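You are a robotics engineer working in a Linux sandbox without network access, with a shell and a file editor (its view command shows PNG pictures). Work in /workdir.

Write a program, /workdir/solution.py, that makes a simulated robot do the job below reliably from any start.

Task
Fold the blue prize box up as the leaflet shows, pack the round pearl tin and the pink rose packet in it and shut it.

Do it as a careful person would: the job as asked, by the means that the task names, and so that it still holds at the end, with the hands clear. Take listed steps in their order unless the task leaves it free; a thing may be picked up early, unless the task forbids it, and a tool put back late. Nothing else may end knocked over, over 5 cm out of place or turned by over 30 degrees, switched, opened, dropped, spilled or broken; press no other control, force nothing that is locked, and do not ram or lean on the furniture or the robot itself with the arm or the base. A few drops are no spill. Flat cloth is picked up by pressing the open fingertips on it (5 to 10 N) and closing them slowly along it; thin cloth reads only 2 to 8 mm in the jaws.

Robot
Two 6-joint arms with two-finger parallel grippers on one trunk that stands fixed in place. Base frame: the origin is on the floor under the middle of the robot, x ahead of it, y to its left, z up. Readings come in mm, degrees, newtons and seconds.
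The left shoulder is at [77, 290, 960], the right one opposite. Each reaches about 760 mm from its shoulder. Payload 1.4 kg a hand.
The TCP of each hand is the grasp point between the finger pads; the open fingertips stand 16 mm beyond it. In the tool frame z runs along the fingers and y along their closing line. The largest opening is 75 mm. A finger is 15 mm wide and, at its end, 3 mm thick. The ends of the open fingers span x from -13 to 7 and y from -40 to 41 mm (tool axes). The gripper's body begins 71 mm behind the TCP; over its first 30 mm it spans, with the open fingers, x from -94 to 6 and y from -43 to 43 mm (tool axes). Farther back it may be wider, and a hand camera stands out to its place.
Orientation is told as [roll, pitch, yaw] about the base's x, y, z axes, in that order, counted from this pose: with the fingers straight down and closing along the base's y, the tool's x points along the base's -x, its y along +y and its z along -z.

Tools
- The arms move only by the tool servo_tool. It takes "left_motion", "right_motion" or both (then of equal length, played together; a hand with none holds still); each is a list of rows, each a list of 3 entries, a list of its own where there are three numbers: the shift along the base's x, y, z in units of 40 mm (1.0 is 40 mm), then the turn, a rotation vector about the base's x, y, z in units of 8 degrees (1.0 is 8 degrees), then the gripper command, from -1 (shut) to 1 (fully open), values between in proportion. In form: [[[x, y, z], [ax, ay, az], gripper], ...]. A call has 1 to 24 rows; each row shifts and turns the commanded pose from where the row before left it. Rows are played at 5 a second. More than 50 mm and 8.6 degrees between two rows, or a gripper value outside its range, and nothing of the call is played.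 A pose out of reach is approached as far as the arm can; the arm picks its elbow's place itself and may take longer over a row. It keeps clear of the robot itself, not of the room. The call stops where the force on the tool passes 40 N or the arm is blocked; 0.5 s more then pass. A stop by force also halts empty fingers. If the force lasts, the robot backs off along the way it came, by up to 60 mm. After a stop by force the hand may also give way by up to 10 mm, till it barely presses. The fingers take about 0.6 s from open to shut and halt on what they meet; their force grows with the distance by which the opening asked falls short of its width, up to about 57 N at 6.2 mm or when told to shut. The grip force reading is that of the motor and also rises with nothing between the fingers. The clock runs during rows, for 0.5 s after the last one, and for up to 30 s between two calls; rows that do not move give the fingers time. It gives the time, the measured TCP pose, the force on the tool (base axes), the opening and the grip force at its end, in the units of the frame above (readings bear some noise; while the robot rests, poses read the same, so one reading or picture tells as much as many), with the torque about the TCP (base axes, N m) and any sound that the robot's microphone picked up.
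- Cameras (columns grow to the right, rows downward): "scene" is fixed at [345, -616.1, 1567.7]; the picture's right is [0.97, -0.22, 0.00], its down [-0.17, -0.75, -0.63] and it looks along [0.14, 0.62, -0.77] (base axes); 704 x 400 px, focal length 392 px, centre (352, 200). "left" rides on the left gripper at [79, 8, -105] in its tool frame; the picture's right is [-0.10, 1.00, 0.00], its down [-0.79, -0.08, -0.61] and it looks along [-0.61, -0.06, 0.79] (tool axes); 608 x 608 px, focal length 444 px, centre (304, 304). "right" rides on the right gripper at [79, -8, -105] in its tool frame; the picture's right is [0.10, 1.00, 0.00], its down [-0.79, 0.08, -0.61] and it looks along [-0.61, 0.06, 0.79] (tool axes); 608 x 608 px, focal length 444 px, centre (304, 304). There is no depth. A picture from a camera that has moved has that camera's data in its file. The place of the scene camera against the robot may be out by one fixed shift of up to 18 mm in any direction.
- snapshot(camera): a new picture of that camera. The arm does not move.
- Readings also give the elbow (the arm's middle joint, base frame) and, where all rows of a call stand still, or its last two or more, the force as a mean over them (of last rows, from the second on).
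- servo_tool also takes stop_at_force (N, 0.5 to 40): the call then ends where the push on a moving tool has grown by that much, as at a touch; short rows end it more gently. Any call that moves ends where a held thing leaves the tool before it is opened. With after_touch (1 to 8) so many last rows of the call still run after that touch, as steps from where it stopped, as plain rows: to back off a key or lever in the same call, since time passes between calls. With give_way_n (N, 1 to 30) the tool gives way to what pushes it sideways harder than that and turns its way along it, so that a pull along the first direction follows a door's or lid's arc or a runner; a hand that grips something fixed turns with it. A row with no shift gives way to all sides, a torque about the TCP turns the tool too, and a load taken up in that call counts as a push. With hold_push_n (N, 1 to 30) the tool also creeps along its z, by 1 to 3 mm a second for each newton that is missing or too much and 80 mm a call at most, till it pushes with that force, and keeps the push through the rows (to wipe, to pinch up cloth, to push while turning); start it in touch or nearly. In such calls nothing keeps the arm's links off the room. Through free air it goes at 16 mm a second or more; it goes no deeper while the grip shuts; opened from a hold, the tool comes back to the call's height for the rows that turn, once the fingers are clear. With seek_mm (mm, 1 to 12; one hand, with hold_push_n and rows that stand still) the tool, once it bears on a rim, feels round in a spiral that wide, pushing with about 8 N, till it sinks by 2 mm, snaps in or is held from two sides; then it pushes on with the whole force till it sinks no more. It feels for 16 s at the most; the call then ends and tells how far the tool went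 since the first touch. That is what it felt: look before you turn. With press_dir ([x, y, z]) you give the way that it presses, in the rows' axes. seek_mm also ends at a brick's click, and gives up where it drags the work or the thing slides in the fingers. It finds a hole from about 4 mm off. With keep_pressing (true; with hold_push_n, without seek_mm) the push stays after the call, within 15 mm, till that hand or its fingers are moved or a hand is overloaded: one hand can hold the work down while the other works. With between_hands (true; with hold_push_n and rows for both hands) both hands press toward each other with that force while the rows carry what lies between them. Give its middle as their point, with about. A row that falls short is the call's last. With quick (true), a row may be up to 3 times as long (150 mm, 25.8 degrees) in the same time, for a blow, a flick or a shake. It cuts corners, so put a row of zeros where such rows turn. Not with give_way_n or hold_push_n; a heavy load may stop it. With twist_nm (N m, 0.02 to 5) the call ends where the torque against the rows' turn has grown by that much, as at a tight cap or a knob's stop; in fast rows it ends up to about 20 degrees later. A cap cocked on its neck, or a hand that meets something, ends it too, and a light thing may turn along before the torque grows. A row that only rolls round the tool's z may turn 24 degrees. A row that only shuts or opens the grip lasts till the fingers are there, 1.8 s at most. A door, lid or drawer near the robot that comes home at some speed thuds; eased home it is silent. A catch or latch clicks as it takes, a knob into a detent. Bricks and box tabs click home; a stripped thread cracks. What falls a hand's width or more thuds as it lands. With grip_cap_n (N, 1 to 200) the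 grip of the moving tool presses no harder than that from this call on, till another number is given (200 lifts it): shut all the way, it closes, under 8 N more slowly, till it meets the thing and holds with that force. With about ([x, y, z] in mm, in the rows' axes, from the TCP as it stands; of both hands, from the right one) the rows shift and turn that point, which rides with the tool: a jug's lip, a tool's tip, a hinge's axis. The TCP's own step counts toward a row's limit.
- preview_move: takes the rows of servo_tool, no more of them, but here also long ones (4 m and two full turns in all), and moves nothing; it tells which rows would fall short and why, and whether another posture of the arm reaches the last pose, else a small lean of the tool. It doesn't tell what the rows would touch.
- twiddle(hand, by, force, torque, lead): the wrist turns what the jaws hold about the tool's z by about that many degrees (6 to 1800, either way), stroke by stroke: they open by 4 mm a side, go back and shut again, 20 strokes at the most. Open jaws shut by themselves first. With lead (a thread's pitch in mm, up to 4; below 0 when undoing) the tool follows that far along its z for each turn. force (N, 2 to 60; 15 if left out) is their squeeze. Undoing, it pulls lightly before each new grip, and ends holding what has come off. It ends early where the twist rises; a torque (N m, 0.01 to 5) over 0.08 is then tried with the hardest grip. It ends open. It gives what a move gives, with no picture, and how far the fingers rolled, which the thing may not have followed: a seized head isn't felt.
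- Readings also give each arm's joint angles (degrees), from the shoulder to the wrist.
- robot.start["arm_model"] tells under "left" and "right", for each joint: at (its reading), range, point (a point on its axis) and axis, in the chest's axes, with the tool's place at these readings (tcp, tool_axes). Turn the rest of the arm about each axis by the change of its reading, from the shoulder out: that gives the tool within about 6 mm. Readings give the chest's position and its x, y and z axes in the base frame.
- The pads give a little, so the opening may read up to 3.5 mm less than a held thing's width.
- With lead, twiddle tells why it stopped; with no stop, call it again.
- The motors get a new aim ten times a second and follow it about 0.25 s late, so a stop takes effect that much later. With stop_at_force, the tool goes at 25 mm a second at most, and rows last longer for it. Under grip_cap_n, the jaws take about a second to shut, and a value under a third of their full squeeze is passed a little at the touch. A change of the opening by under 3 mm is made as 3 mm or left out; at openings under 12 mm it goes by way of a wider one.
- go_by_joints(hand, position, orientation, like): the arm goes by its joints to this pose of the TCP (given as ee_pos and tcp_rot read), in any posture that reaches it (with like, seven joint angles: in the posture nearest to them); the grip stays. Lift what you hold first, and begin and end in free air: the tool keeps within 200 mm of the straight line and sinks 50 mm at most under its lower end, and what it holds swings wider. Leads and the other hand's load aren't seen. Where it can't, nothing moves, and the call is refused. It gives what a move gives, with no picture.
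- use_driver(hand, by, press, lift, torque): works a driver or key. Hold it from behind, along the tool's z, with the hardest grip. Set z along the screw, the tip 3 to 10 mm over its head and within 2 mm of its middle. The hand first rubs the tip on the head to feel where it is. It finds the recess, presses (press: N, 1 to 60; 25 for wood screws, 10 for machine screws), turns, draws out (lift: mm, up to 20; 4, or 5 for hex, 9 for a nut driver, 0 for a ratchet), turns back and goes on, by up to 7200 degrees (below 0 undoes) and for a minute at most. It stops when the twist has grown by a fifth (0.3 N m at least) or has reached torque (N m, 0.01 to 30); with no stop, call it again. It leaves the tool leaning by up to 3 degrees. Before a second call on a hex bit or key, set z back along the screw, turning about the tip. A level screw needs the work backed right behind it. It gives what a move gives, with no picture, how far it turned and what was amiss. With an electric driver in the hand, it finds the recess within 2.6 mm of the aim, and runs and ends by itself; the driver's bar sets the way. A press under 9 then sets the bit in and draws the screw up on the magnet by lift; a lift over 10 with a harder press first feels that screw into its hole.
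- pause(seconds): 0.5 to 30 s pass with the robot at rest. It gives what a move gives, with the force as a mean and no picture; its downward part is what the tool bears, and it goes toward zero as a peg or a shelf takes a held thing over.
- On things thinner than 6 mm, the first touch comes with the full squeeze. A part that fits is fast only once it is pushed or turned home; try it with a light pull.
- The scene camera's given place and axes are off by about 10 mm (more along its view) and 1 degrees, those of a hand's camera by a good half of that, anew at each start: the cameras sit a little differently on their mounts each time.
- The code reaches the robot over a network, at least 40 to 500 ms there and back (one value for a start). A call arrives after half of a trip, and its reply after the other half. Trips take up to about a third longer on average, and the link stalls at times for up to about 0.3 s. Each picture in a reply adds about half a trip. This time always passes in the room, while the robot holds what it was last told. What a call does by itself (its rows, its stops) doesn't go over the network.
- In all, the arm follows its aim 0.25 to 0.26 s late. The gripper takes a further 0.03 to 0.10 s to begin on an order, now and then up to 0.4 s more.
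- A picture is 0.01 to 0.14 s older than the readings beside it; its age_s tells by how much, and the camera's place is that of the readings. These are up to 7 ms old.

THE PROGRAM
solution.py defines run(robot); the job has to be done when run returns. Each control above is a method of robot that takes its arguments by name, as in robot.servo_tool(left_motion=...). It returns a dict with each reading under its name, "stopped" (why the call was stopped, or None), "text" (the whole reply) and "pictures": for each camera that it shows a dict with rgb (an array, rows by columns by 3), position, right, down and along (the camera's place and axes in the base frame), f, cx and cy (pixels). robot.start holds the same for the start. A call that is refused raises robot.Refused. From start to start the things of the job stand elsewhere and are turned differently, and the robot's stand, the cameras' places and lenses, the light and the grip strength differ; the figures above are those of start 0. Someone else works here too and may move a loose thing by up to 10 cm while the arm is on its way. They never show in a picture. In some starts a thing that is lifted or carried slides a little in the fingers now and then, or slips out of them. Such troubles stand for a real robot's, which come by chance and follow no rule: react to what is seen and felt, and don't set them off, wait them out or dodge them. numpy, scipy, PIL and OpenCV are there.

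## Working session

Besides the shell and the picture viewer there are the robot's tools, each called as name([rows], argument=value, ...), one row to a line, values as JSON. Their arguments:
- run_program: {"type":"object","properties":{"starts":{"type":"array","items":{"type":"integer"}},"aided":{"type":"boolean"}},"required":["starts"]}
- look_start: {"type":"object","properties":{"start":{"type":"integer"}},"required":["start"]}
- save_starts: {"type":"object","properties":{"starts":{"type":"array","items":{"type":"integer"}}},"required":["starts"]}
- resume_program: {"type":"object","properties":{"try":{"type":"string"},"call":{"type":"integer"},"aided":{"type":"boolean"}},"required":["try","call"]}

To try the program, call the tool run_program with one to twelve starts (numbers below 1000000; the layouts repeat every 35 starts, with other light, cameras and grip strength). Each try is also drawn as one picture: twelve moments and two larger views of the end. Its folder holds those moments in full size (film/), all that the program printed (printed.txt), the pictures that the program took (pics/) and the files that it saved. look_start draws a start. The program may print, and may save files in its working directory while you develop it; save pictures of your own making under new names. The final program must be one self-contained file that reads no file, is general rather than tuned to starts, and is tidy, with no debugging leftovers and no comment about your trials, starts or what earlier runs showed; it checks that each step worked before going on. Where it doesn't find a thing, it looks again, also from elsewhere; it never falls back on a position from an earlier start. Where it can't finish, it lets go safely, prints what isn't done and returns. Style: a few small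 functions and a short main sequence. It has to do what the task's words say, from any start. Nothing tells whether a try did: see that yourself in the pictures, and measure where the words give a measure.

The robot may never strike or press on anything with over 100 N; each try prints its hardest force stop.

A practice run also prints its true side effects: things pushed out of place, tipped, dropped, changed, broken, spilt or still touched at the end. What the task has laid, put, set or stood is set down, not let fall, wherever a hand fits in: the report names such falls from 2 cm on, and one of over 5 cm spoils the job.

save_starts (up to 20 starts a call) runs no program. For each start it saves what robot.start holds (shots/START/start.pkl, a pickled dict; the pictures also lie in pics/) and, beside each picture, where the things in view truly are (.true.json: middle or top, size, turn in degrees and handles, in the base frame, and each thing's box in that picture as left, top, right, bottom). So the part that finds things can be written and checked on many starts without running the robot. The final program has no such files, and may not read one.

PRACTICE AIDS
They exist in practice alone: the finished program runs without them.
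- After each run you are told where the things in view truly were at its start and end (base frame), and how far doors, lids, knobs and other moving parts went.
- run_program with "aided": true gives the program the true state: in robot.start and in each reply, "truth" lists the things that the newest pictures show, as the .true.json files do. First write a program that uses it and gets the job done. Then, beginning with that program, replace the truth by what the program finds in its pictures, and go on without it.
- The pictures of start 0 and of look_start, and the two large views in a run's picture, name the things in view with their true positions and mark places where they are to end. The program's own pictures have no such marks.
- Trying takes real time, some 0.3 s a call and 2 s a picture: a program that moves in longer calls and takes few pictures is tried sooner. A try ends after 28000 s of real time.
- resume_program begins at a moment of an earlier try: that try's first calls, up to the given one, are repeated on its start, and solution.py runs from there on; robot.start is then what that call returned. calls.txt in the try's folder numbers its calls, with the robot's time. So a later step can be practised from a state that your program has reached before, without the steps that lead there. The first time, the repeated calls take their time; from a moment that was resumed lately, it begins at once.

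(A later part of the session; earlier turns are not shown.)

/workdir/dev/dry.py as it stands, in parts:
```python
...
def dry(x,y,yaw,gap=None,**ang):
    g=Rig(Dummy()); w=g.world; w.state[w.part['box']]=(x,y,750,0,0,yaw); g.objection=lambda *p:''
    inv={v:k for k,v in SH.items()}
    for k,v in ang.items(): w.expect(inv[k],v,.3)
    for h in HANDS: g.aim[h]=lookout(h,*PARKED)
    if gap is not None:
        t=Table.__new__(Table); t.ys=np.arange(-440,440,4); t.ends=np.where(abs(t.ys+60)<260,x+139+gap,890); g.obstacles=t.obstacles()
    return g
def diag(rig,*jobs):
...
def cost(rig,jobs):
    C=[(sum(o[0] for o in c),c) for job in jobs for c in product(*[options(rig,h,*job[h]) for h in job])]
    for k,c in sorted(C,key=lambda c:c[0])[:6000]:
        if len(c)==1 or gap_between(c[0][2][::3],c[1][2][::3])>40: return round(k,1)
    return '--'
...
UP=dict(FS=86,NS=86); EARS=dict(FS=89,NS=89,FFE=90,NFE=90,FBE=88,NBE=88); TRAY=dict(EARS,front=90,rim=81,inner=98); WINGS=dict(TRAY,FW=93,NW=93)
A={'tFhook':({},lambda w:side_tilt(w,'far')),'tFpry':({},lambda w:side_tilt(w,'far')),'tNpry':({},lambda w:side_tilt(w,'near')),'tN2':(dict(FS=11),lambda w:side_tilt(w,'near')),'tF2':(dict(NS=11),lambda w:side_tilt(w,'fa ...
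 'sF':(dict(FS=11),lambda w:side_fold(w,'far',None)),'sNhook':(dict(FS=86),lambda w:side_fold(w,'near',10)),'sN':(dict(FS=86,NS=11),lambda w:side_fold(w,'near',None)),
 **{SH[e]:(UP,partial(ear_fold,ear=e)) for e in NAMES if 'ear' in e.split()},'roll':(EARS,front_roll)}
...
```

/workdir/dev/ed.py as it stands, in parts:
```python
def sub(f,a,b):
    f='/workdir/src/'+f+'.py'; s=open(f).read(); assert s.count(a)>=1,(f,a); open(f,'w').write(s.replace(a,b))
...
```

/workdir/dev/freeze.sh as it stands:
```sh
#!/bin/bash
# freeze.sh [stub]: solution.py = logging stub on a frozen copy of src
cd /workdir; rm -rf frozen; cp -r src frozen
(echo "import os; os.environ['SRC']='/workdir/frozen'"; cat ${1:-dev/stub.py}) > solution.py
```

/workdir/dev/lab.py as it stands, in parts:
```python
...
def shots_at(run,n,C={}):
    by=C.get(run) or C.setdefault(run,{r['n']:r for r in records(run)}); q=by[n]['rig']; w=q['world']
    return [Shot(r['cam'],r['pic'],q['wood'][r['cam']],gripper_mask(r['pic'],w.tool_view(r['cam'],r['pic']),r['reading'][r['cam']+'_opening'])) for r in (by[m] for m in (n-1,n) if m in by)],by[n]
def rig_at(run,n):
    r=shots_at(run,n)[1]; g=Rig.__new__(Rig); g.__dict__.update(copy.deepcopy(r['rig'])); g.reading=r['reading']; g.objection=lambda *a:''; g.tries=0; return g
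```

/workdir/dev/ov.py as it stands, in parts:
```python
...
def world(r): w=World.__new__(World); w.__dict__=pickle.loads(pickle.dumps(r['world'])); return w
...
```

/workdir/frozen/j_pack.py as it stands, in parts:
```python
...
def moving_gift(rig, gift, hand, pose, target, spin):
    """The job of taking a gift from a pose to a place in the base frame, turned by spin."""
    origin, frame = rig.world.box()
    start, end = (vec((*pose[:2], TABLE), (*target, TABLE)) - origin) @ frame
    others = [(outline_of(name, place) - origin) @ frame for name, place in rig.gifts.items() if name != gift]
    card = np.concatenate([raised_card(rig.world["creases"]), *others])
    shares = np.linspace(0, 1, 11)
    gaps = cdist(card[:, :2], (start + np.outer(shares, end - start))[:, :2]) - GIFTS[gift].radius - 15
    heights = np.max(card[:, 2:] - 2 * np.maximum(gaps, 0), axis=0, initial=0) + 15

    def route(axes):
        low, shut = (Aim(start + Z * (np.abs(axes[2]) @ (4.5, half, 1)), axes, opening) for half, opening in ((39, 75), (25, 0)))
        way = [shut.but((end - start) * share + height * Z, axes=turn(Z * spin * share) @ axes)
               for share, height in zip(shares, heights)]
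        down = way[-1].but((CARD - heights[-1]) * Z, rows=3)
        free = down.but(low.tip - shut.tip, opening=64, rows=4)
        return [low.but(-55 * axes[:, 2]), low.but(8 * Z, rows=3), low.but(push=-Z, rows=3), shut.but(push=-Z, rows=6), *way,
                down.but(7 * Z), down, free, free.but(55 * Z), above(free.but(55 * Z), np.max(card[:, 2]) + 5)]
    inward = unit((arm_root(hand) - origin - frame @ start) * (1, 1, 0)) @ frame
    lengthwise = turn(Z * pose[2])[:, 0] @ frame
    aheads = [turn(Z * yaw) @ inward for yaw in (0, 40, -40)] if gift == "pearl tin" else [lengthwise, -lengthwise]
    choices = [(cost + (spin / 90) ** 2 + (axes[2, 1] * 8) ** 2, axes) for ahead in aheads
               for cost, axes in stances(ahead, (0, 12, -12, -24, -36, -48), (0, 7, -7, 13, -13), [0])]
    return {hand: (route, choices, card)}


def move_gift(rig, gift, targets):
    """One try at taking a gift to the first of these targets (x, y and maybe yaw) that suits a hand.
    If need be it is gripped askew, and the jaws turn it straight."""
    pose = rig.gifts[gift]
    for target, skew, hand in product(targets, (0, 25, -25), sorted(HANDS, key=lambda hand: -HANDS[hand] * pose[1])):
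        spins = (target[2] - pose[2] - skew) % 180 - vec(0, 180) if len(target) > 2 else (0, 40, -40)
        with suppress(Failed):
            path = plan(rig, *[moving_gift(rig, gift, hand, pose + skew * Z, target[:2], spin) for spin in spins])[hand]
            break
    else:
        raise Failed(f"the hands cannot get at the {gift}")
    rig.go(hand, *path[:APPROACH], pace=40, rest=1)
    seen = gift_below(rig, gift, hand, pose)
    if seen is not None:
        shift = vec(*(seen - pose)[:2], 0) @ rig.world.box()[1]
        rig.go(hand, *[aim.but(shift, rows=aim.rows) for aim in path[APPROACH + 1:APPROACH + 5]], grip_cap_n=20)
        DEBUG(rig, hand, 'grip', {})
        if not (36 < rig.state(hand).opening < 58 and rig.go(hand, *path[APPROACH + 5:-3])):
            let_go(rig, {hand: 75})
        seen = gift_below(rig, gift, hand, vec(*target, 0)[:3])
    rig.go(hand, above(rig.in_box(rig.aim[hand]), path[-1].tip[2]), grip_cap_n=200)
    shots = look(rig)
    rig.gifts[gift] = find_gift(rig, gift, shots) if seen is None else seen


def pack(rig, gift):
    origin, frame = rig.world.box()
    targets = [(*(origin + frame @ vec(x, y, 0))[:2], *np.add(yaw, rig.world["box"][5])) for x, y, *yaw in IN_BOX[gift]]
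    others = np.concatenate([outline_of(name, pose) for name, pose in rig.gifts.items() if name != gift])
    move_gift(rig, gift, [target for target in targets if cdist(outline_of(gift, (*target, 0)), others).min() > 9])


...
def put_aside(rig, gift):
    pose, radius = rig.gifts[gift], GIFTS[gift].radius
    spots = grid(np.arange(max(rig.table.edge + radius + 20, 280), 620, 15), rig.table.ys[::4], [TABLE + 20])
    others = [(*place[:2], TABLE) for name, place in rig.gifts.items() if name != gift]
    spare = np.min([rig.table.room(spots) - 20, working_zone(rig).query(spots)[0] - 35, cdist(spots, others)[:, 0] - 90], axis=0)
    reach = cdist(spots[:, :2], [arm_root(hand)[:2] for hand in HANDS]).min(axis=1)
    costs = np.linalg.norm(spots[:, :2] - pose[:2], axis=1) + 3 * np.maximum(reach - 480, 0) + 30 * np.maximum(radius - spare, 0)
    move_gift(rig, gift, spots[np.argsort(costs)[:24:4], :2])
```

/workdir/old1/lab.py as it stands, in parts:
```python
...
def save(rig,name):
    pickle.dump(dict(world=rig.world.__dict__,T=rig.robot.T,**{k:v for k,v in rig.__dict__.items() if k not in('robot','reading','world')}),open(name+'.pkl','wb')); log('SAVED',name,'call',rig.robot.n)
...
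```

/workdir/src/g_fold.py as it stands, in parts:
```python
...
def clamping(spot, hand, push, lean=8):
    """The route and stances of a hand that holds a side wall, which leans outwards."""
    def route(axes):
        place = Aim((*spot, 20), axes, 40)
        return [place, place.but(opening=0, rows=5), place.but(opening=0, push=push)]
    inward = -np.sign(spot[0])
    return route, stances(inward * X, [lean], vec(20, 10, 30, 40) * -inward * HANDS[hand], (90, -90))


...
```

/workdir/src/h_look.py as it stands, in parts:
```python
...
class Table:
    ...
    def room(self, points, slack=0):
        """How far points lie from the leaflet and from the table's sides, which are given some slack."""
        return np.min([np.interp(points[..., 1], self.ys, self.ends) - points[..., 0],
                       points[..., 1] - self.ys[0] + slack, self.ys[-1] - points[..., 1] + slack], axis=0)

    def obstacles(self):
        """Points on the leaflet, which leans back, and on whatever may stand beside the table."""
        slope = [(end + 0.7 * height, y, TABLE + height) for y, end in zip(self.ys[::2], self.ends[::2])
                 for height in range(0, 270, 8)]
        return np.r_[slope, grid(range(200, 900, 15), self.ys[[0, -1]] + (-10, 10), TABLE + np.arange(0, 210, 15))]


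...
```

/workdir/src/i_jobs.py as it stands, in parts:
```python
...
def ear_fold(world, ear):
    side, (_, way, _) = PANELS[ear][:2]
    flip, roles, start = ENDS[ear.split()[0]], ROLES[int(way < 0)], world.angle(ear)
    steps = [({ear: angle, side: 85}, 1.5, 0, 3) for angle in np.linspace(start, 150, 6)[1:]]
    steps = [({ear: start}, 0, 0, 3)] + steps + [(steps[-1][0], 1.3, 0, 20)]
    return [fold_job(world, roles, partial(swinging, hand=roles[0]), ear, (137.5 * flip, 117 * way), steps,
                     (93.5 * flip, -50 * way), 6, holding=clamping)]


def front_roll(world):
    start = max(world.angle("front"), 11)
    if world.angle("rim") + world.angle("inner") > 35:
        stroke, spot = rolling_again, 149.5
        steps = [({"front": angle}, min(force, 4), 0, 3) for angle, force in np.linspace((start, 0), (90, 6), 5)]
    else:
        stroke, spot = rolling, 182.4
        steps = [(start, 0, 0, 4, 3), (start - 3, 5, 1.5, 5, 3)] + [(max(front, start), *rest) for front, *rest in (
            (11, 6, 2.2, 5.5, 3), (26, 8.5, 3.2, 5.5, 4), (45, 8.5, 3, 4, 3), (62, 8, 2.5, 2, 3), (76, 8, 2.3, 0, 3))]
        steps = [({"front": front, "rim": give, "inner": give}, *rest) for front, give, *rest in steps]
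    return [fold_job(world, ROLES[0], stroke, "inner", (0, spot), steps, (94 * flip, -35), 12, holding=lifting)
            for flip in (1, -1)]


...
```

View /workdir/runs/096_start46/film/02_65s.png

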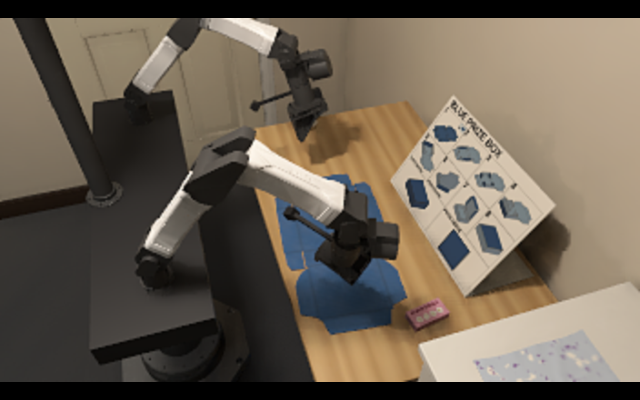

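```bash
cd /workdir && ls runs/096_start56/film; sed -n 200,223p runs/096_start56/calls.txt; sed -n 140,156p runs/096_start56/log.txt | cut -c1-260; cat dev/x_r2.py; cat dev/points.txt
```

```text
00_0s.png
01_24s.png
02_68s.png
03_91s.png
04_140s.png
05_175s.png
06_251s.png
07_318s.png
08_448s.png
09_558s.png
10_733s.png
11_777s.png
200 346.1 s servo_tool
201 347.5 s servo_tool
202 349.6 s servo_tool
203 352.3 s servo_tool
204 353.1 s go_by_joints
205 353.9 s go_by_joints
206 355.2 s servo_tool
207 356.1 s go_by_joints
208 356.9 s go_by_joints
209 358.4 s servo_tool
210 359.2 s go_by_joints
211 360.0 s go_by_joints
212 361.8 s servo_tool
213 362.6 s go_by_joints
214 363.4 s go_by_joints
215 365.6 s servo_tool
216 367.0 s servo_tool
217 369.9 s servo_tool
218 372.1 s servo_tool
219 374.0 s servo_tool
220 376.1 s servo_tool
221 380.1 s servo_tool
222 380.3 s snapshot
223 380.5 s snapshot
201 . 14 x(-0.5,3.0,0.1) m(-5,3,-3) d(2,-8,-0.0) l(8,67,63) r(94,-43,19) o 2.1 rim=39 inner=12 NFE=95
202 . 15 x(-1.0,3.2,-0.1) m(-5,2,2) d(0,-8,-0.2) l(5,66,51) r(92,-43,18) o 2.1 rim=60 NFE=98 yaw=-2
   ! 203 ['stopped in row 8 (left hand): the held thing left the tool; the commanded pose is now the measured one']
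205 . 16 x(-1.3,3.4,0.0) m(4,0,11) d(0,-8,-0.2) l(-4,68,29) r(91,-43,18) front=88 rim=96 inner=53 FBE=72 NS=90 NFE=90 NBE=90 x=354 y=9 yaw=2
   ! 206 ['stopped in row 4 (left hand): the held thing left the tool; the commanded pose is now the measured one']
208 . 16 x(-1.3,3.4,0.0) m(9,-6,14) d(0,-8,-0.2) l(-8,74,25) r(92,-42,21) FBE=68 x=347 y=13
   ! 209 ['stopped in row 4 (left hand): the held thing left the tool; the commanded pose is now the measured one']
211 . 16 x(-1.3,3.4,0.0) m(11,-7,15) d(0,-8,-0.2) l(-10,75,24) r(92,-42,21) y=15
   ! 212 ['stopped in row 4 (left hand): the held thing left the tool; the commanded pose is now the measured one']
214 . 19 x(-1.3,3.4,0.0) m(6,-23,2) d(-2,-9,2.1) l(-10,80,22) o 25.2 r(91,-40,22) o 2.1 inner=55 FBE=25 x=349 y=20
215 . 19 x(-1.3,3.4,0.0) m(14,-13,13) d(0,-8,1.7) l(-15,71,12) r(93,-41,22) o 2.1 rim=87
216 . 20 x(-0.2,2.4,1.1) m(16,-13,9) d(1,-7,0.9) l(-16,80,11) r(94,-40,22) o 2.1 front=90 rim=89 inner=70 FS=90 yaw=0
217 . 22 x(1.1,1.3,1.8) m(13,-15,3) d(2,-7,0.4) l(-12,87,17) o 10.2 r(94,-42,22) o 2.1 rim=79 inner=101 x=352 tilt=4
   ! 218 ['heard: click, click']
218 . 25 x(2.1,0.2,2.0) m(9,-20,7) d(6,-6,-1.1) l(-2,94,7) r(97,-43,22) o 2.1 FS=89 FBE=16 x=357 y=24 yaw=-4 tilt=0
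219 . 26 x(2.9,-1.4,2.6) m(2,-14,4) d(5,-4,-1.0) l(4,90,11) r(96,-41,22) o 2.1 inner=98 FBE=19 tilt=2
look 223 0.86 (353,24,-4) e(-6,5,0.3) front=90/90 rim=81/81 inner=98/98 FS=90 FFE=90/90 FBE=86/41 NS=90/89 NBE=90/90
import sys; sys.path.insert(0,'/workdir/dev')
from lab import *
from PIL import Image
ST=[0]; IM=[]
def fine(rig,kind,a,paths=None):
    if kind=='left': ST[0]=int(a.split()[0])
HOOK.append(fine)
_play=Rig.play
def slow(s,rows,**o):
    if ST[0] not in (14,15): return _play(s,rows,**o)
    for k in range(len(rows['left'])):
        ok=_play(s,{h:r[k:k+1] for h,r in rows.items()},**o); A=true_angles(Spy.me.T); L=s.state('left'); R=s.state('right')
        log('  >','L(%.0f,%.0f) F(%.1f,%.1f) o%.0f'%(*L.tip[1:],*L.push[1:],L.opening),'R(%.0f,%.0f,%.0f) F(%.0f,%.0f,%.0f) o%.0f'%(*R.tip,*R.push,R.opening),*['%.0f'%A[k] for k in TRAY],'box %.0f %.0f %.0f t%.0f'%(*true_box(Spy.me.T),Spy.me.T['blue prize box']['tilt']))
        if ST[0]==15 and k in (0,3,6): IM.append(np.concatenate([s.robot.snapshot(camera=h)['pictures'][h]['rgb'][:400:,60:560] for h in HANDS]))
    return ok
Rig.play=slow
def run(robot):
    g=auto_resume(robot); look(g,g._changes); play(g,[roll_front]); Image.fromarray(np.concatenate(IM,1)).save('/workdir/pics/a.png')
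090_start17 163
090_start20 210
094_start16 160
094_start34 205
094_start31 213
```

```bash
cd /workdir && cat > solution.py <<'EOF'
import numpy as np
from PIL import Image
def run(robot):
    r=robot.start
    for k in ('right_ee_pos','right_tcp_rot','left_ee_pos','left_tcp_rot','right_joint angles','right_opening'): print(k,r[k])
    s=robot.snapshot(camera='scene')['pictures']['scene']['rgb']
    a=[robot.snapshot(camera=h)['pictures'][h]['rgb'] for h in ('left','right')]
    s=np.array(Image.fromarray(s[80:280,220:420]).resize((608,608),Image.BICUBIC))
    Image.fromarray(np.concatenate([s]+a,1)).save('/workdir/pics/a.png')
EOF
```

```text
(no output)
```

resume_program(try="096_start56", call=214)

```text
start 56: the program ran to its end; ended at 364 s after 3 calls; force stops 0; side effects: prize box front is still touched; prize box inner is still touched; prize box left side is still touched; prize box left back ear is still touched; picture: runs/097_start56/film.png
truly, at the start (base frame, mm): blue prize box middle [385.0, 18.0, 751.0], turned 178.0 degrees; round pearl tin middle [346.0, 346.0, 760.0], turned 72.0 degrees; blue prize box inside top [384.0, 16.0, 753.0], turned 178.0 degrees; pink rose packet middle [316.0, -407.0, 760.0], turned 105.0 degrees; blue prize box right front ear middle [273.0, 130.0, 751.0], turned to -0.0 degrees (shut 90.0, open 0.0); blue prize box front wall middle [389.0, 123.0, 751.0], turned to -0.0 degrees (shut 90.0, open 0.0); blue prize box wall top middle [390.0, 151.0, 751.0], turned to -0.0 degrees (shut 90.0, open 0.0); blue prize box inner wall middle [391.0, 178.0, 751.0], turned to 0.0 degrees (shut 90.0, open 0.0); blue prize box right side middle [269.0, 22.0, 751.0], turned to 0.0 degrees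 (shut 90.0, open 0.0); blue prize box left front ear middle [504.0, 120.0, 751.0], turned to -0.0 degrees (shut 90.0, open 0.0); blue prize box lid flap middle [372.0, -284.0, 751.0], turned to 0.0 degrees (shut 90.0, open 0.0); blue prize box right back ear middle [265.0, -83.0, 751.0], turned to 0.0 degrees (shut 90.0, open 0.0); blue prize box left side middle [500.0, 13.0, 751.0], turned to 0.0 degrees (shut 90.0, open 0.0); blue prize box back wall middle [380.0, -88.0, 751.0], turned to -0.0 degrees (shut 90.0, open 0.0); blue prize box right lid wing middle [271.0, -187.0, 751.0], turned to 0.0 degrees (shut 90.0, open 0.0); blue prize box left back ear middle [496.0, -92.0, 751.0], turned to 0.0 degrees (shut 90.0, open 0.0)
truly, at the end (base frame, mm): blue prize box middle [349.0, 20.0, 752.0], turned -179.0 degrees; round pearl tin middle [346.0, 346.0, 760.0], turned 72.0 degrees; blue prize box inside top [349.0, 18.0, 754.0], turned -179.0 degrees; pink rose packet middle [316.0, -407.0, 760.0], turned 105.0 degrees; blue prize box front wall middle [348.0, 102.0, 776.0], turned to 88.4 degrees (shut 90.0, open 0.0); blue prize box wall top middle [348.0, 99.0, 800.0], turned to 95.6 degrees (shut 90.0, open 0.0); blue prize box inner wall middle [348.0, 84.0, 779.0], turned to 55.3 degrees (shut 90.0, open 0.0); blue prize box left back ear middle [430.0, -82.0, 776.0], turned to 25.2 degrees (shut 90.0, open 0.0); blue prize box right front ear middle [285.0, 97.0, 777.0], turned to 89.5 degrees (shut 90.0, open 0.0); blue prize box left side middle [440.0, 21.0, 776.0], turned to 89.8 degrees (shut 90.0, open 0.0); blue prize box back wall middle [350.0, -86.0, 752.0], turned to -0.1 degrees (shut 90.0, open 0.0); blue prize box right side middle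 [257.0, 18.0, 777.0], turned to 89.8 degrees (shut 90.0, open 0.0); blue prize box left lid wing middle [457.0, -188.0, 752.0], turned to 1.2 degrees (shut 90.0, open 0.0); blue prize box right back ear middle [285.0, -60.0, 777.0], turned to 89.5 degrees (shut 90.0, open 0.0); blue prize box lid middle [352.0, -187.0, 752.0], turned to 0.0 degrees (shut 90.0, open 0.0); box leaflet middle [649.0, 32.0, 883.0], turned -100.0 degrees
truly, parts that move: blue prize box right front ear turns from 90 (shut) to 0 (open) degrees: -0 at the start, -18.9 to 154.4 on the way, 89.5 at the end; blue prize box front wall turns from 90 (shut) to 0 (open) degrees: -0 at the start, -0.1 to 90.6 on the way, 88.4 at the end; blue prize box wall top turns from 90 (shut) to 0 (open) degrees: -0 at the start, -0 to 96.4 on the way, 95.6 at the end; blue prize box inner wall turns from 90 (shut) to 0 (open) degrees: 0 at the start, 0 to 55.3 on the way, 55.3 at the end; blue prize box right side turns from 90 (shut) to 0 (open) degrees: 0 at the start, -0.2 to 143.1 on the way, 89.8 at the end; blue prize box left front ear turns from 90 (shut) to 0 (open) degrees: -0 at the start, -12 to 148.6 on the way, 89.5 at the end; blue prize box lid flap turns from 90 (shut) to 0 (open) degrees: 0 at the start, 0 to 0.1 on the way, 0.1 at the end; blue prize box right back ear turns from 90 (shut) to 0 (open) degrees: 0 at the start, -18.9 to 152.7 on the way, 89.5 at the end
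right_ee_pos [441.6, -38.6, 783.9]
right_tcp_rot [2.0, -40.9, 88.9]
left_ee_pos [338.2, 96.3, 790.1]
left_tcp_rot [-31.9, -14.5, 10.2]
right_joint angles [25.7, 42.5, 0.0, 96.8, 21.5, 53.1, -57.5]
right_opening 2.1
```

View /workdir/pics/a.png

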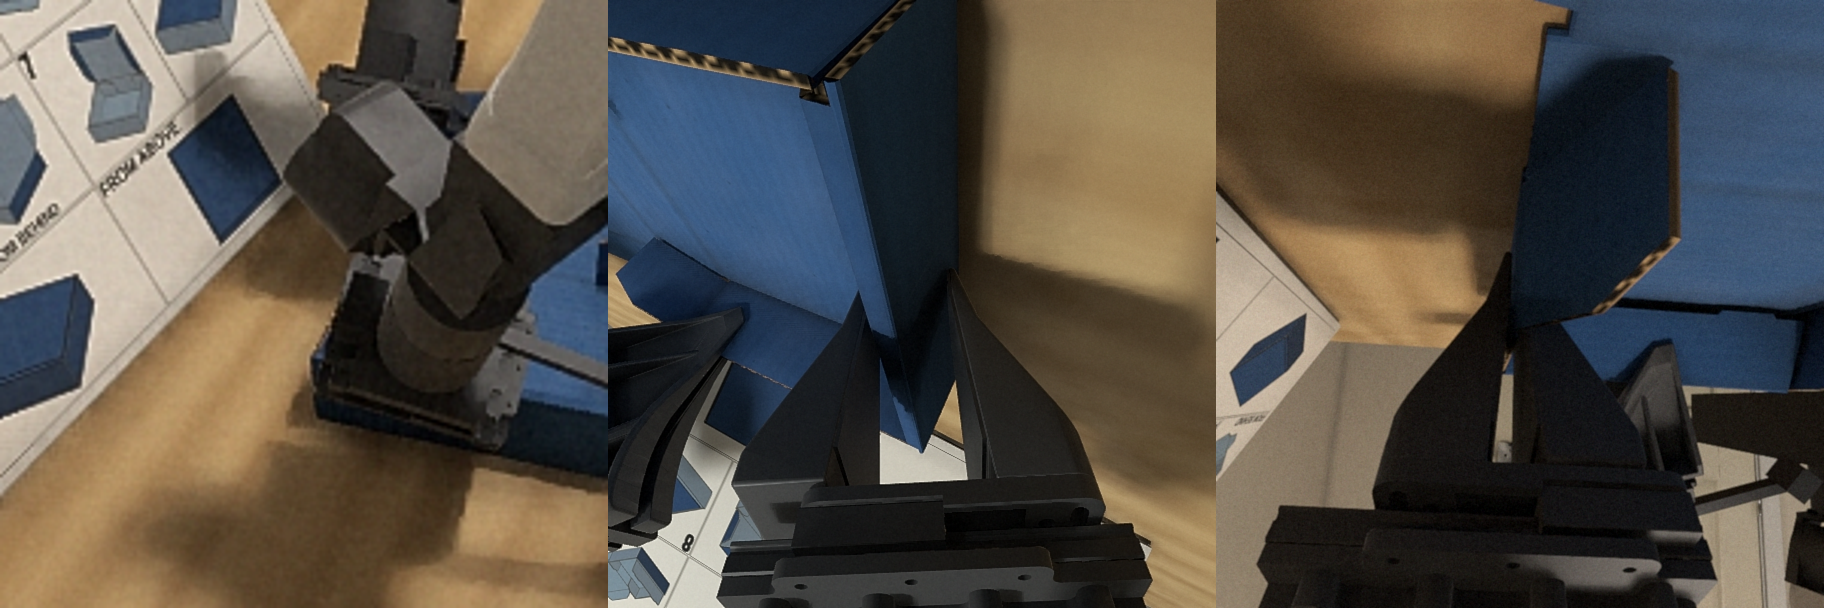

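```bash
cd /workdir && for d in runs/090* runs/094* runs/096*; do n=$(grep -c 'held thing' $d/log.txt); echo "${d#runs/} held=$n $(grep -A3 'rolling the' $d/log.txt | grep plan | head -1| sed 's/ plan [0-9]*s//; s/ o[0-9]*//g') $(awk '/rolling the/{k++} k==1{print} k==1&&/^look/{exit}' $d/log.txt | grep -o '[FN]BE=[0-9]* ' | tr -d '\n')"; done; grep -B1 -A1 'held thing' runs/09[046]*/log.txt | grep -v '^--' | grep -A1 'held' | grep -v held | grep -v '^--' | cut -c1-50
```

```text
090_start11 held=0  l lean(-10,29) yaw 5 r lean(-8,-20) yaw 93 NBE=88 
090_start12 held=0  l lean(-10,29) yaw 5 r lean(-8,-20) yaw 93 NBE=84 
090_start13 held=2  l lean(-10,29) yaw 5 r lean(-8,-20) yaw 93 
090_start14 held=1  l lean(-10,29) yaw 5 r lean(-8,-20) yaw 93 
090_start16 held=0  l lean(-10,29) yaw 5 r lean(-8,-20) yaw 93 NBE=89 
090_start17 held=2  l lean(-10,29) yaw 5 r lean(-8,-20) yaw 93 NBE=89 
090_start18 held=1  l lean(-10,29) yaw 5 r lean(-8,-20) yaw 93 NBE=85 
090_start19 held=1  l lean(-10,29) yaw 5 r lean(-8,-20) yaw 93 NBE=89 
090_start20 held=3  l lean(-10,29) yaw 5 r lean(-8,-20) yaw 93 
090_start21 held=0  
090_start23 held=2  l lean(-10,29) yaw 5 r lean(-8,-20) yaw 93 
090_start24 held=2  l lean(-10,29) yaw 5 r lean(-8,-20) yaw 93 
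094_start16 held=2  l lean(-10,29) yaw 5 r lean(-8,-20) yaw 93 NBE=90 
094_start21 held=0  l lean(-10,29) yaw 5 r lean(-8,-20) yaw 93 NBE=88 
094_start25 held=1  l lean(-10,29) yaw 5 r lean(-8,-20) yaw 93 
094_start26 held=1  l lean(-10,29) yaw 5 r lean(-8,-20) yaw 93 NBE=86 
094_start27 held=1  l lean(-10,29) yaw 5 r lean(-8,-20) yaw 93 NBE=87 
094_start28 held=1  l lean(-10,29) yaw 5 r lean(-8,-20) yaw 93 
094_start29 held=0  l lean(-10,29) yaw 5 r lean(-8,-20) yaw 93 NBE=90 
094_start30 held=0  l lean(-10,29) yaw 5 r lean(-8,-20) yaw 93 NBE=86 
094_start31 held=1  l lean(-10,29) yaw 5 r lean(-8,-20) yaw 93 NBE=89 
094_start32 held=2  l lean(-10,29) yaw 5 r lean(-8,-20) yaw 93 NBE=91 
094_start33 held=1  NBE=89 FBE=80 
094_start34 held=1  l lean(-10,29) yaw 5 r lean(-8,-20) yaw 93 NBE=88 
096_start42 held=1  l lean(-10,29) yaw 5 r lean(-8,-20) yaw 93 
096_start46 held=1  l lean(-10,22) yaw 4 r lean(-8,-20) yaw 93 NBE=87 
096_start50 held=1  l lean(-10,29) yaw 5 r lean(-8,-20) yaw 93 
096_start51 held=1  l lean(-10,29) yaw 5 r lean(-8,-20) yaw 93 NBE=86 
096_start52 held=0  l lean(-10,29) yaw 5 r lean(-8,-20) yaw 93 
096_start55 held=1  l lean(-10,29) yaw 5 r lean(-8,-20) yaw 93 NBE=85 
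096_start56 held=4  FBE=72 NBE=90 FBE=68 FBE=25 FBE=16 FBE=19 
096_start57 held=1  l lean(-10,29) yaw 5 r lean(-8,-20) yaw 93 
096_start67 held=1  l lean(-10,29) yaw 5 r lean(-8,-20) yaw 93 NBE=87 
096_start69 held=0  l lean(-10,29) yaw 5 r lean(-8,-20) yaw 93 NBE=89 
runs/090_start13/log.txt-203 . 16 x(0.0,0.9,1.4) m
runs/090_start13/log.txt-209 . 20 x(0.2,2.3,0.4) m
runs/090_start14/log.txt-195 . 20 x(0.2,0.8,-3.1) 
runs/090_start17/log.txt-216 . 20 x(-0.1,1.2,1.0) 
runs/090_start17/log.txt-222 . 26 x(1.1,0.4,1.6) m
runs/090_start18/log.txt-197 . 20 x(0.5,1.8,0.2) m
runs/090_start19/log.txt-221 . 26 x(0.1,-2.4,-3.1)
runs/090_start20/log.txt-333 . 20 x(0.3,1.8,-2.1) 
runs/090_start20/log.txt-336 . 20 x(0.3,1.8,-2.1) 
runs/090_start20/log.txt-342 . 26 x(-0.2,1.9,-2.2)
runs/090_start23/log.txt-213 . 20 x(0.3,2.4,0.2) m
runs/090_start23/log.txt-gift 373 packet 0.00 (305
runs/090_start24/log.txt-224 . 20 x(0.5,1.1,-0.6) 
runs/090_start24/log.txt-230 . 26 x(1.6,-0.1,0.2) 
runs/094_start16/log.txt-178 . 16 x(-0.1,1.9,-0.8)
runs/094_start16/log.txt-363 . 16 x(0.5,1.3,0.8) m
runs/094_start25/log.txt-182 . 20 x(1.3,1.2,-0.7) 
runs/094_start26/log.txt-175 . 26 x(1.1,0.2,2.3) m
runs/094_start27/log.txt-236 . 20 x(0.9,1.3,0.0) m
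runs/094_start28/log.txt-208 . 20 x(-0.1,1.9,0.1) 
runs/094_start31/log.txt-231 . 16 x(0.2,1.2,0.2) m
runs/094_start32/log.txt-207 . 20 x(0.2,1.0,0.0) m
runs/094_start32/log.txt-213 . 26 x(1.5,0.2,0.7) m
runs/094_start33/log.txt-232 . 20 x(-0.1,1.8,-0.4)
runs/094_start34/log.txt-223 . 16 x(-0.4,2.8,0.2) 
runs/096_start42/log.txt-gift 343 tin 0.00 (378,58
runs/096_start46/log.txt-230 . 20 x(1.4,1.3,0.0) m
runs/096_start50/log.txt-215 . 20 x(1.5,1.6,-0.1) 
runs/096_start51/log.txt-186 . 20 x(0.6,1.7,0.1) m
runs/096_start55/log.txt-253 . 20 x(0.4,2.1,1.0) m
runs/096_start56/log.txt-205 . 16 x(-1.3,3.4,0.0) 
runs/096_start56/log.txt-208 . 16 x(-1.3,3.4,0.0) 
runs/096_start56/log.txt-211 . 16 x(-1.3,3.4,0.0) 
runs/096_start56/log.txt-214 . 19 x(-1.3,3.4,0.0) 
runs/096_start57/log.txt-245 . 26 x(2.5,1.2,0.9) m
runs/096_start67/log.txt-205 . 20 x(0.0,1.1,0.8) m
```

```bash
cd /workdir/dev && cat ed.py t9.py | head -40; python - <<'EOF'
from ed import *
sub('g_fold','''    """The route and stances of a hand that holds a side wall, which leans outwards."""
    def route(axes):
        place = Aim((*spot, 20), axes, 40)''','''    """The route and stances of a hand that holds a side wall, which leans outwards. The fingers cross its top at the spot."""
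    def route(axes):
        place = Aim(vec(*spot, 20) - 26 * Y * axes[1, 2] / axes[2, 2], axes, 40)''')
sub('i_jobs','(93.5 * flip, -50 * way)','(93.5 * flip, -58 * way)')
sub('i_jobs','(94 * flip, -35)','(94 * flip, -44.5)')
sub('j_pack','for yaw in (0, 40, -40)] if','for yaw in (0, 40, -40, 80, -80)] if')
sub('j_pack','rig.table.room(spots) - 20,','rig.table.room(spots, -20) - 20,')
EOF
python - <<'EOF'
from dry import *
g=rig_at('096_start46',372)
gift='pearl tin'
origin,frame=g.world.box()
targets=[(*(origin + frame @ vec(x, y, 0))[:2],) for x,y in IN_BOX[gift]]
pose=g.gifts[gift]
for t in targets[:2]:
    for spin in (0,40,-40):
        job=moving_gift(g,gift,'left',pose,t,spin)
        print(np.round(t),spin,diag(g,job))
for x in (350,358,370,390):
    g=dry(x,15,0,**EARS); print(x,diag(g,*front_roll(g.world)))
    g=dry(x,15,0,**UP); print([cost(g,A[k][1](g.world)) for k in ('FFE','FBE','NFE','NBE')])
EOF
grep -n "room(" ../src/*.py
```

```text
def sub(f,a,b):
    f='/workdir/src/'+f+'.py'; s=open(f).read(); assert s.count(a)>=1,(f,a); open(f,'w').write(s.replace(a,b))
def cut(f,a,b,new):
    f='/workdir/src/'+f+'.py'; s=open(f).read(); i=s.index(a); j=s.index(b,i+1) if b else len(s); open(f,'w').write(s[:i]+new+s[j:])
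from dry import *
import json,glob
def truth(s):
    T={}
    for f in glob.glob(f'/workdir/shots/{s}/pics/*.true.json'):
        d=json.load(open(f))
        for t in (d if isinstance(d,list) else d['things']): T[t['name']]=t
    return T
if __name__=='__main__':

    class Got(Exception): pass
    def go(*a,**k): raise Got(a[0])
    def can(gift,pose,bx=400):
        g=dry(bx,80,0,**dict(WINGS,back=44,lid=13,flap=70)); g.go=go; g.gifts={'pearl tin':vec(bx+42,105,0),'rose packet':vec(400,-400,0)}; g.gifts[gift]=vec(*pose)
        try: pack(g,gift)
        except Got as e: return e.args[0][0]
        except Failed: return '.'
    core.plan=lab._plan
    for y in (-300,-450,-560):
        print(y,*['%d:'%x+''.join(can('rose packet',(x,y,a)) for a in range(-90,90,30)) for x in (640,690)],flush=True)
    for y in (-300,200,430): print(y,*['%d:'%x+can('pearl tin',(x,y,0)) for x in (700,730,760)],flush=True)
[479. 103.] 0 l:0
[479. 103.] 40 l:0
[479. 103.] -40 l:0
[395. 104.] 0 l:0
[395. 104.] 40 l:0
[395. 104.] -40 l:0
350 l:8 r:4 maxgap 50 cost 3.4 (-20,28)10 | (6,-40)83 || l:8 r:4 maxgap 67 cost 1.6 (-0,30)0 | (-7,-30)95
[np.float64(1.1), np.float64(1.1), np.float64(1.1), np.float64(1.1)]
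358 l:8 r:3 maxgap 50 cost 3.4 (-20,28)10 | (6,-40)83 || l:8 r:4 maxgap 67 cost 1.4 (-0,30)0 | (-7,-30)95
[np.float64(1.1), np.float64(1.1), np.float64(1.0), np.float64(1.0)]
370 l:8 r:3 maxgap 50 cost 3.4 (-20,28)10 | (6,-40)83 || l:8 r:4 maxgap 67 cost 1.3 (-0,30)0 | (-7,-30)95
[np.float64(1.1), np.float64(1.1), np.float64(1.0), np.float64(1.0)]
390 l:8 r:2 maxgap 50 cost 3.4 (-20,28)10 | (6,-40)83 || l:8 r:4 maxgap 67 cost 1.3 (-0,30)0 | (-7,-30)95
[np.float64(1.3), np.float64(1.2), np.float64(1.0), np.float64(1.0)]
../src/d_model.py:156:            scores *= table.room(places, 40) > 10 if table else 1
../src/h_look.py:116:    def room(self, points, slack=0):
../src/j_pack.py:115:    spare = np.min([rig.table.room(spots, -20) - 20, working_zone(rig).query(spots)[0] - 35, cdist(spots, others)[:, 0] - 90], axis=0)
```

```bash
cd /workdir/dev && python - <<'EOF'
from ed import *
sub('h_look','''    def obstacles(self):
        """Points on the leaflet, which leans back, and on whatever may stand beside the table."""''','''    def obstacles(self, gap=10):
        """Points on the leaflet, which leans back, and on whatever may stand beside the table, beyond a gap."""''')
sub('h_look','self.ys[[0, -1]] + (-10, 10)','self.ys[[0, -1]] + (-gap, gap)')
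sub('j_pack','''    pose = rig.gifts[gift]
    for target, skew, hand in product(targets, (0, 25, -25), sorted(HANDS, key=lambda hand: -HANDS[hand] * pose[1])):
''','''    pose = rig.gifts[gift]
    hands = sorted(HANDS, key=lambda hand: -HANDS[hand] * pose[1])
    for gap, target, skew, hand in product((10, 35), targets, (0, 25, -25), hands):
        rig.obstacles = rig.table.obstacles(gap)
''')
EOF
cat > t10.py <<'EOF'
from dry import *
import sys
class Got(Exception): pass
def go(*a,**k): raise Got(a[0],a[-1])
core.plan=lab._plan
def can(g,gift):
    g.go=go; t=time.time()
    try: pack(g,gift)
    except Got as e: return e.args[0][0]+' %.0fs'%(time.time()-t)
    except Failed: return 'NO %.0fs'%(time.time()-t)
if __name__=='__main__':
    g=rig_at('096_start46',372); print(can(g,'pearl tin'))
    g=rig_at('096_start46',21); r=shots_at('096_start46',25)[1]['rig']
    for k in ('table','place','gifts','obstacles'): setattr(g,k,r[k])
    core.move_gift=lambda rig,gift,t: print(t)
    put_aside(g,'pearl tin')
EOF
python t10.py
```

```text
l 28s
[[574. 252.]
 [604. 236.]
 [619. 236.]
 [589. 220.]
 [424. 268.]
 [394. 268.]]
```

```bash
cd /workdir && bash dev/freeze.sh && cat solution.py
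```

```text
import os; os.environ['SRC']='/workdir/frozen'
import sys; sys.path.insert(0,'/workdir/dev')
from lab import *
def run(robot):
    play(Rig(Spy(robot)),STEPS)
```

run_program(starts=[56,81,35,36,37,38,39,40,41,43,44,47], aided=true)

```text
start 56: the program ran to its end; ended at 704 s after 381 calls; force stops 0; side effects: none; picture: runs/098_start56/film.png
truly, at the start (base frame, mm): blue prize box middle [385.0, 18.0, 751.0], turned 178.0 degrees; round pearl tin middle [346.0, 346.0, 760.0], turned 72.0 degrees; blue prize box inside top [384.0, 16.0, 753.0], turned 178.0 degrees; pink rose packet middle [316.0, -407.0, 760.0], turned 105.0 degrees; blue prize box right front ear middle [273.0, 130.0, 751.0], turned to -0.0 degrees (shut 90.0, open 0.0); blue prize box front wall middle [389.0, 123.0, 751.0], turned to -0.0 degrees (shut 90.0, open 0.0); blue prize box wall top middle [390.0, 151.0, 751.0], turned to -0.0 degrees (shut 90.0, open 0.0); blue prize box inner wall middle [391.0, 178.0, 751.0], turned to 0.0 degrees (shut 90.0, open 0.0); blue prize box right side middle [269.0, 22.0, 751.0], turned to 0.0 degrees (shut 90.0, open 0.0); blue prize box left front ear middle [504.0, 120.0, 751.0], turned to -0.0 degrees (shut 90.0, open 0.0); blue prize box lid flap middle [372.0, -284.0, 751.0], turned to 0.0 degrees (shut 90.0, open 0.0); blue prize box right back ear middle [265.0, -83.0, 751.0], turned to 0.0 degrees (shut 90.0, open 0.0); blue prize box left side middle [500.0, 13.0, 751.0], turned to 0.0 degrees (shut 90.0, open 0.0); blue prize box back wall middle [380.0, -88.0, 751.0], turned to -0.0 degrees (shut 90.0, open 0.0); blue prize box right lid wing middle [271.0, -187.0, 751.0], turned to 0.0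 degrees (shut 90.0, open 0.0); blue prize box left back ear middle [496.0, -92.0, 751.0], turned to 0.0 degrees (shut 90.0, open 0.0)
truly, at the end (base frame, mm): blue prize box middle [375.0, 84.0, 751.0], turned 179.0 degrees; blue prize box wall top middle [377.0, 163.0, 800.0], turned to 80.0 degrees (shut 90.0, open 0.0); blue prize box front wall middle [377.0, 166.0, 776.0], turned to 89.5 degrees (shut 90.0, open 0.0); blue prize box inner wall middle [377.0, 159.0, 777.0], turned to 99.0 degrees (shut 90.0, open 0.0); blue prize box lid middle [375.0, 77.0, 796.0], turned to 94.7 degrees (shut 90.0, open 0.0); blue prize box right side middle [284.0, 86.0, 776.0], turned to 89.6 degrees (shut 90.0, open 0.0); blue prize box right lid wing middle [291.0, 81.0, 778.0], turned to 97.2 degrees (shut 90.0, open 0.0); blue prize box left side middle [467.0, 82.0, 776.0], turned to 89.6 degrees (shut 90.0, open 0.0); blue prize box back wall middle [373.0, 2.0, 776.0], turned to 87.6 degrees (shut 90.0, open 0.0); box leaflet middle [648.0, 31.0, 883.0], turned -100.0 degrees; cotton craft rag middle [578.0, -672.0, 951.0], its own corners [[692.0, -562.0, 951.0], [474.0, -556.0, 951.0], [468.0, -776.0, 951.0], [685.0, -782.0, 951.0]], 100% lying open
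truly, parts that move: blue prize box right front ear turns from 90 (shut) to 0 (open) degrees: -0 at the start, -16.7 to 149.5 on the way, 89.6 at the end; blue prize box front wall turns from 90 (shut) to 0 (open) degrees: -0 at the start, -0 to 90.7 on the way, 89.5 at the end; blue prize box wall top turns from 90 (shut) to 0 (open) degrees: -0 at the start, -0 to 97.6 on the way, 80 at the end; blue prize box inner wall turns from 90 (shut) to 0 (open) degrees: 0 at the start, 0 to 100.8 on the way, 99 at the end; blue prize box right side turns from 90 (shut) to 0 (open) degrees: 0 at the start, 0 to 142.2 on the way, 89.6 at the end; blue prize box left front ear turns from 90 (shut) to 0 (open) degrees: -0 at the start, -14.2 to 148.2 on the way, 89.6 at the end; blue prize box lid flap turns from 90 (shut) to 0 (open) degrees: 0 at the start, 0 to 126 on the way, 85 at the end; blue prize box right back ear turns from 90 (shut) to 0 (open) degrees: 0 at the start, -16.7 to 155.6 on the way, 89.5 at the end

start 81: the program ran to its end; ended at 1037 s after 484 calls; force stops 0; side effects: none; picture: runs/098_start81/film.png
truly, at the start (base frame, mm): blue prize box middle [502.0, -171.0, 751.0], turned 174.0 degrees; round pearl tin middle [447.0, 175.0, 760.0], turned -38.0 degrees; blue prize box inside top [501.0, -172.0, 753.0], turned 174.0 degrees; pink rose packet middle [619.0, -505.0, 760.0], turned 9.0 degrees; blue prize box right front ear middle [399.0, -51.0, 751.0], turned to -0.0 degrees (shut 90.0, open 0.0); blue prize box right side middle [387.0, -158.0, 751.0], turned to 0.0 degrees (shut 90.0, open 0.0); blue prize box inner wall middle [520.0, -12.0, 751.0], turned to 0.0 degrees (shut 90.0, open 0.0); blue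 prize box wall top middle [517.0, -38.0, 751.0], turned to -0.0 degrees (shut 90.0, open 0.0); blue prize box front wall middle [513.0, -66.0, 751.0], turned to -0.0 degrees (shut 90.0, open 0.0); blue prize box right lid wing middle [373.0, -367.0, 751.0], turned to 0.0 degrees (shut 90.0, open 0.0); blue prize box right back ear middle [375.0, -262.0, 751.0], turned to 0.0 degrees (shut 90.0, open 0.0); blue prize box lid flap middle [468.0, -471.0, 751.0], turned to 0.0 degrees (shut 90.0, open 0.0); blue prize box lid middle [478.0, -376.0, 751.0], turned to 0.0 degrees (shut 90.0, open 0.0); blue prize box left front ear middle [628.0, -77.0, 751.0], turned to -0.0 degrees (shut 90.0, open 0.0); blue prize box back wall middle [490.0, -276.0, 751.0], turned to -0.0 degrees (shut 90.0, open 0.0)
truly, at the end (base frame, mm): blue prize box middle [408.0, 75.0, 751.0], turned 180.0 degrees; round pearl tin middle [451.0, 96.0, 763.0], turned -44.0 degrees; blue prize box inside top [408.0, 73.0, 753.0], turned 180.0 degrees; pink rose packet middle [408.0, 42.0, 763.0], turned 0.0 degrees; blue prize box lid flap middle [408.0, -130.0, 918.0], turned to 70.2 degrees (shut 90.0, open 0.0); blue prize box wall top middle [408.0, 153.0, 800.0], turned to 81.9 degrees (shut 90.0, open 0.0); blue prize box front wall middle [408.0, 156.0, 776.0], turned to 89.5 degrees (shut 90.0, open 0.0); blue prize box inner wall middle [408.0, 149.0, 777.0], turned to 97.2 degrees (shut 90.0, open 0.0); blue prize box right lid wing middle [322.0, -80.0, 856.0], turned to 94.6 degrees (shut 90.0, open 0.0); blue prize box lid middle [408.0, -92.0, 842.0], turned to 11.2 degrees (shut 90.0, open 0.0); blue prize box left lid wing middle [491.0, -80.0, 855.0], turned to 101.2 degrees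 (shut 90.0, open 0.0); blue prize box right side middle [317.0, 75.0, 776.0], turned to 90.1 degrees (shut 90.0, open 0.0); blue prize box left side middle [500.0, 75.0, 776.0], turned to 88.8 degrees (shut 90.0, open 0.0); blue prize box back wall middle [408.0, -26.0, 767.0], turned to 39.6 degrees (shut 90.0, open 0.0); blue prize box right back ear middle [344.0, -4.0, 775.0], turned to 88.9 degrees (shut 90.0, open 0.0); blue prize box left back ear middle [473.0, -6.0, 776.0], turned to 84.6 degrees (shut 90.0, open 0.0)
truly, parts that move: blue prize box right front ear turns from 90 (shut) to 0 (open) degrees: -0 at the start, -13.8 to 153.1 on the way, 89.6 at the end; blue prize box right side turns from 90 (shut) to 0 (open) degrees: 0 at the start, -2.8 to 141.1 on the way, 90.1 at the end; blue prize box inner wall turns from 90 (shut) to 0 (open) degrees: 0 at the start, 0 to 107.5 on the way, 97.2 at the end; blue prize box wall top turns from 90 (shut) to 0 (open) degrees: -0 at the start, -0.2 to 96.9 on the way, 81.9 at the end; blue prize box front wall turns from 90 (shut) to 0 (open) degrees: -0 at the start, -0 to 90.7 on the way, 89.5 at the end; blue prize box right lid wing turns from 90 (shut) to 0 (open) degrees: 0 at the start, -1.7 to 160.8 on the way, 94.6 at the end; blue prize box right back ear turns from 90 (shut) to 0 (open) degrees: 0 at the start, -13.7 to 156.8 on the way, 88.9 at the end; blue prize box lid flap turns from 90 (shut) to 0 (open) degrees: 0 at the start, 0 to 121.5 on the way, 70.2 at the end

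start 35: the program ran to its end; ended at 793 s after 404 calls; force stops 0; side effects: none; picture: runs/098_start35/film.png
truly, at the start (base frame, mm): blue prize box middle [510.0, 30.0, 751.0], turned -166.0 degrees; round pearl tin middle [532.0, 319.0, 760.0], turned -54.0 degrees; blue prize box inside top [511.0, 28.0, 753.0], turned -166.0 degrees; pink rose packet middle [463.0, -365.0, 760.0], turned -173.0 degrees; blue prize box right front ear middle [372.0, 105.0, 751.0], turned to -0.0 degrees (shut 90.0, open 0.0); blue prize box right back ear middle [425.0, -101.0, 751.0], turned to 0.0 degrees (shut 90.0, open 0.0); blue prize box right side middle [398.0, 1.0, 751.0], turned to 0.0 degrees (shut 90.0, open 0.0); blue prize box wall top middle [477.0, 159.0, 751.0], turned to -0.0 degrees (shut 90.0, open 0.0); blue prize box front wall middle [484.0, 133.0, 751.0], turned to -0.0 degrees (shut 90.0, open 0.0); blue prize box right lid wing middle [460.0, -199.0, 751.0], turned to 0.0 degrees (shut 90.0, open 0.0); blue prize box inner wall middle [470.0, 185.0, 751.0], turned to 0.0 degrees (shut 90.0, open 0.0); blue prize box back wall middle [537.0, -72.0, 751.0], turned to -0.0 degrees (shut 90.0, open 0.0); blue prize box lid middle [562.0, -170.0, 751.0], turned to 0.0 degrees (shut 90.0, open 0.0); blue prize box left front ear middle [595.0, 163.0, 751.0], turned to -0.0 degrees (shut 90.0, open 0.0); blue prize box left side middle [622.0, 59.0, 751.0], turned to 0.0 degrees (shut 90.0, open 0.0); blue prize box lid flap middle [586.0, -263.0, 751.0], turned to 0.0 degrees (shut 90.0, open 0.0)
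truly, at the end (base frame, mm): blue prize box middle [437.0, 68.0, 751.0], turned 178.0 degrees; blue prize box wall top middle [440.0, 147.0, 800.0], turned to 81.6 degrees (shut 90.0, open 0.0); blue prize box right front ear middle [378.0, 149.0, 776.0], turned to 89.6 degrees (shut 90.0, open 0.0); blue prize box front wall middle [440.0, 150.0, 776.0], turned to 89.5 degrees (shut 90.0, open 0.0); blue prize box inner wall middle [440.0, 143.0, 777.0], turned to 97.5 degrees (shut 90.0, open 0.0); blue prize box right side middle [345.0, 72.0, 776.0], turned to 89.9 degrees (shut 90.0, open 0.0); blue prize box right lid wing middle [351.0, 67.0, 778.0], turned to 93.8 degrees (shut 90.0, open 0.0); blue prize box lid middle [436.0, 61.0, 796.0], turned to 94.9 degrees (shut 90.0, open 0.0); blue prize box left side middle [528.0, 65.0, 776.0], turned to 89.7 degrees (shut 90.0, open 0.0); blue prize box back wall middle [433.0, -14.0, 776.0], turned to 87.6 degrees (shut 90.0, open 0.0)
truly, parts that move: blue prize box right front ear turns from 90 (shut) to 0 (open) degrees: -0 at the start, -17.2 to 153.8 on the way, 89.6 at the end; blue prize box right back ear turns from 90 (shut) to 0 (open) degrees: 0 at the start, -17.2 to 149.8 on the way, 89.4 at the end; blue prize box right side turns from 90 (shut) to 0 (open) degrees: 0 at the start, -2 to 142.4 on the way, 89.9 at the end; blue prize box wall top turns from 90 (shut) to 0 (open) degrees: -0 at the start, -0 to 98 on the way, 81.6 at the end; blue prize box front wall turns from 90 (shut) to 0 (open) degrees: -0 at the start, -0 to 90.8 on the way, 89.5 at the end; blue prize box right lid wing turns from 90 (shut) to 0 (open) degrees: 0 at the start, -3.1 to 160.9 on the way, 93.8 at the end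; blue prize box inner wall turns from 90 (shut) to 0 (open) degrees: 0 at the start, 0 to 100.8 on the way, 97.5 at the end; blue prize box back wall turns from 90 (shut) to 0 (open) degrees: -0 at the start, -1.4 to 90.5 on the way, 87.6 at the end

start 36: the program ran to its end; ended at 776 s after 418 calls; force stops 0; side effects: none; picture: runs/098_start36/film.png
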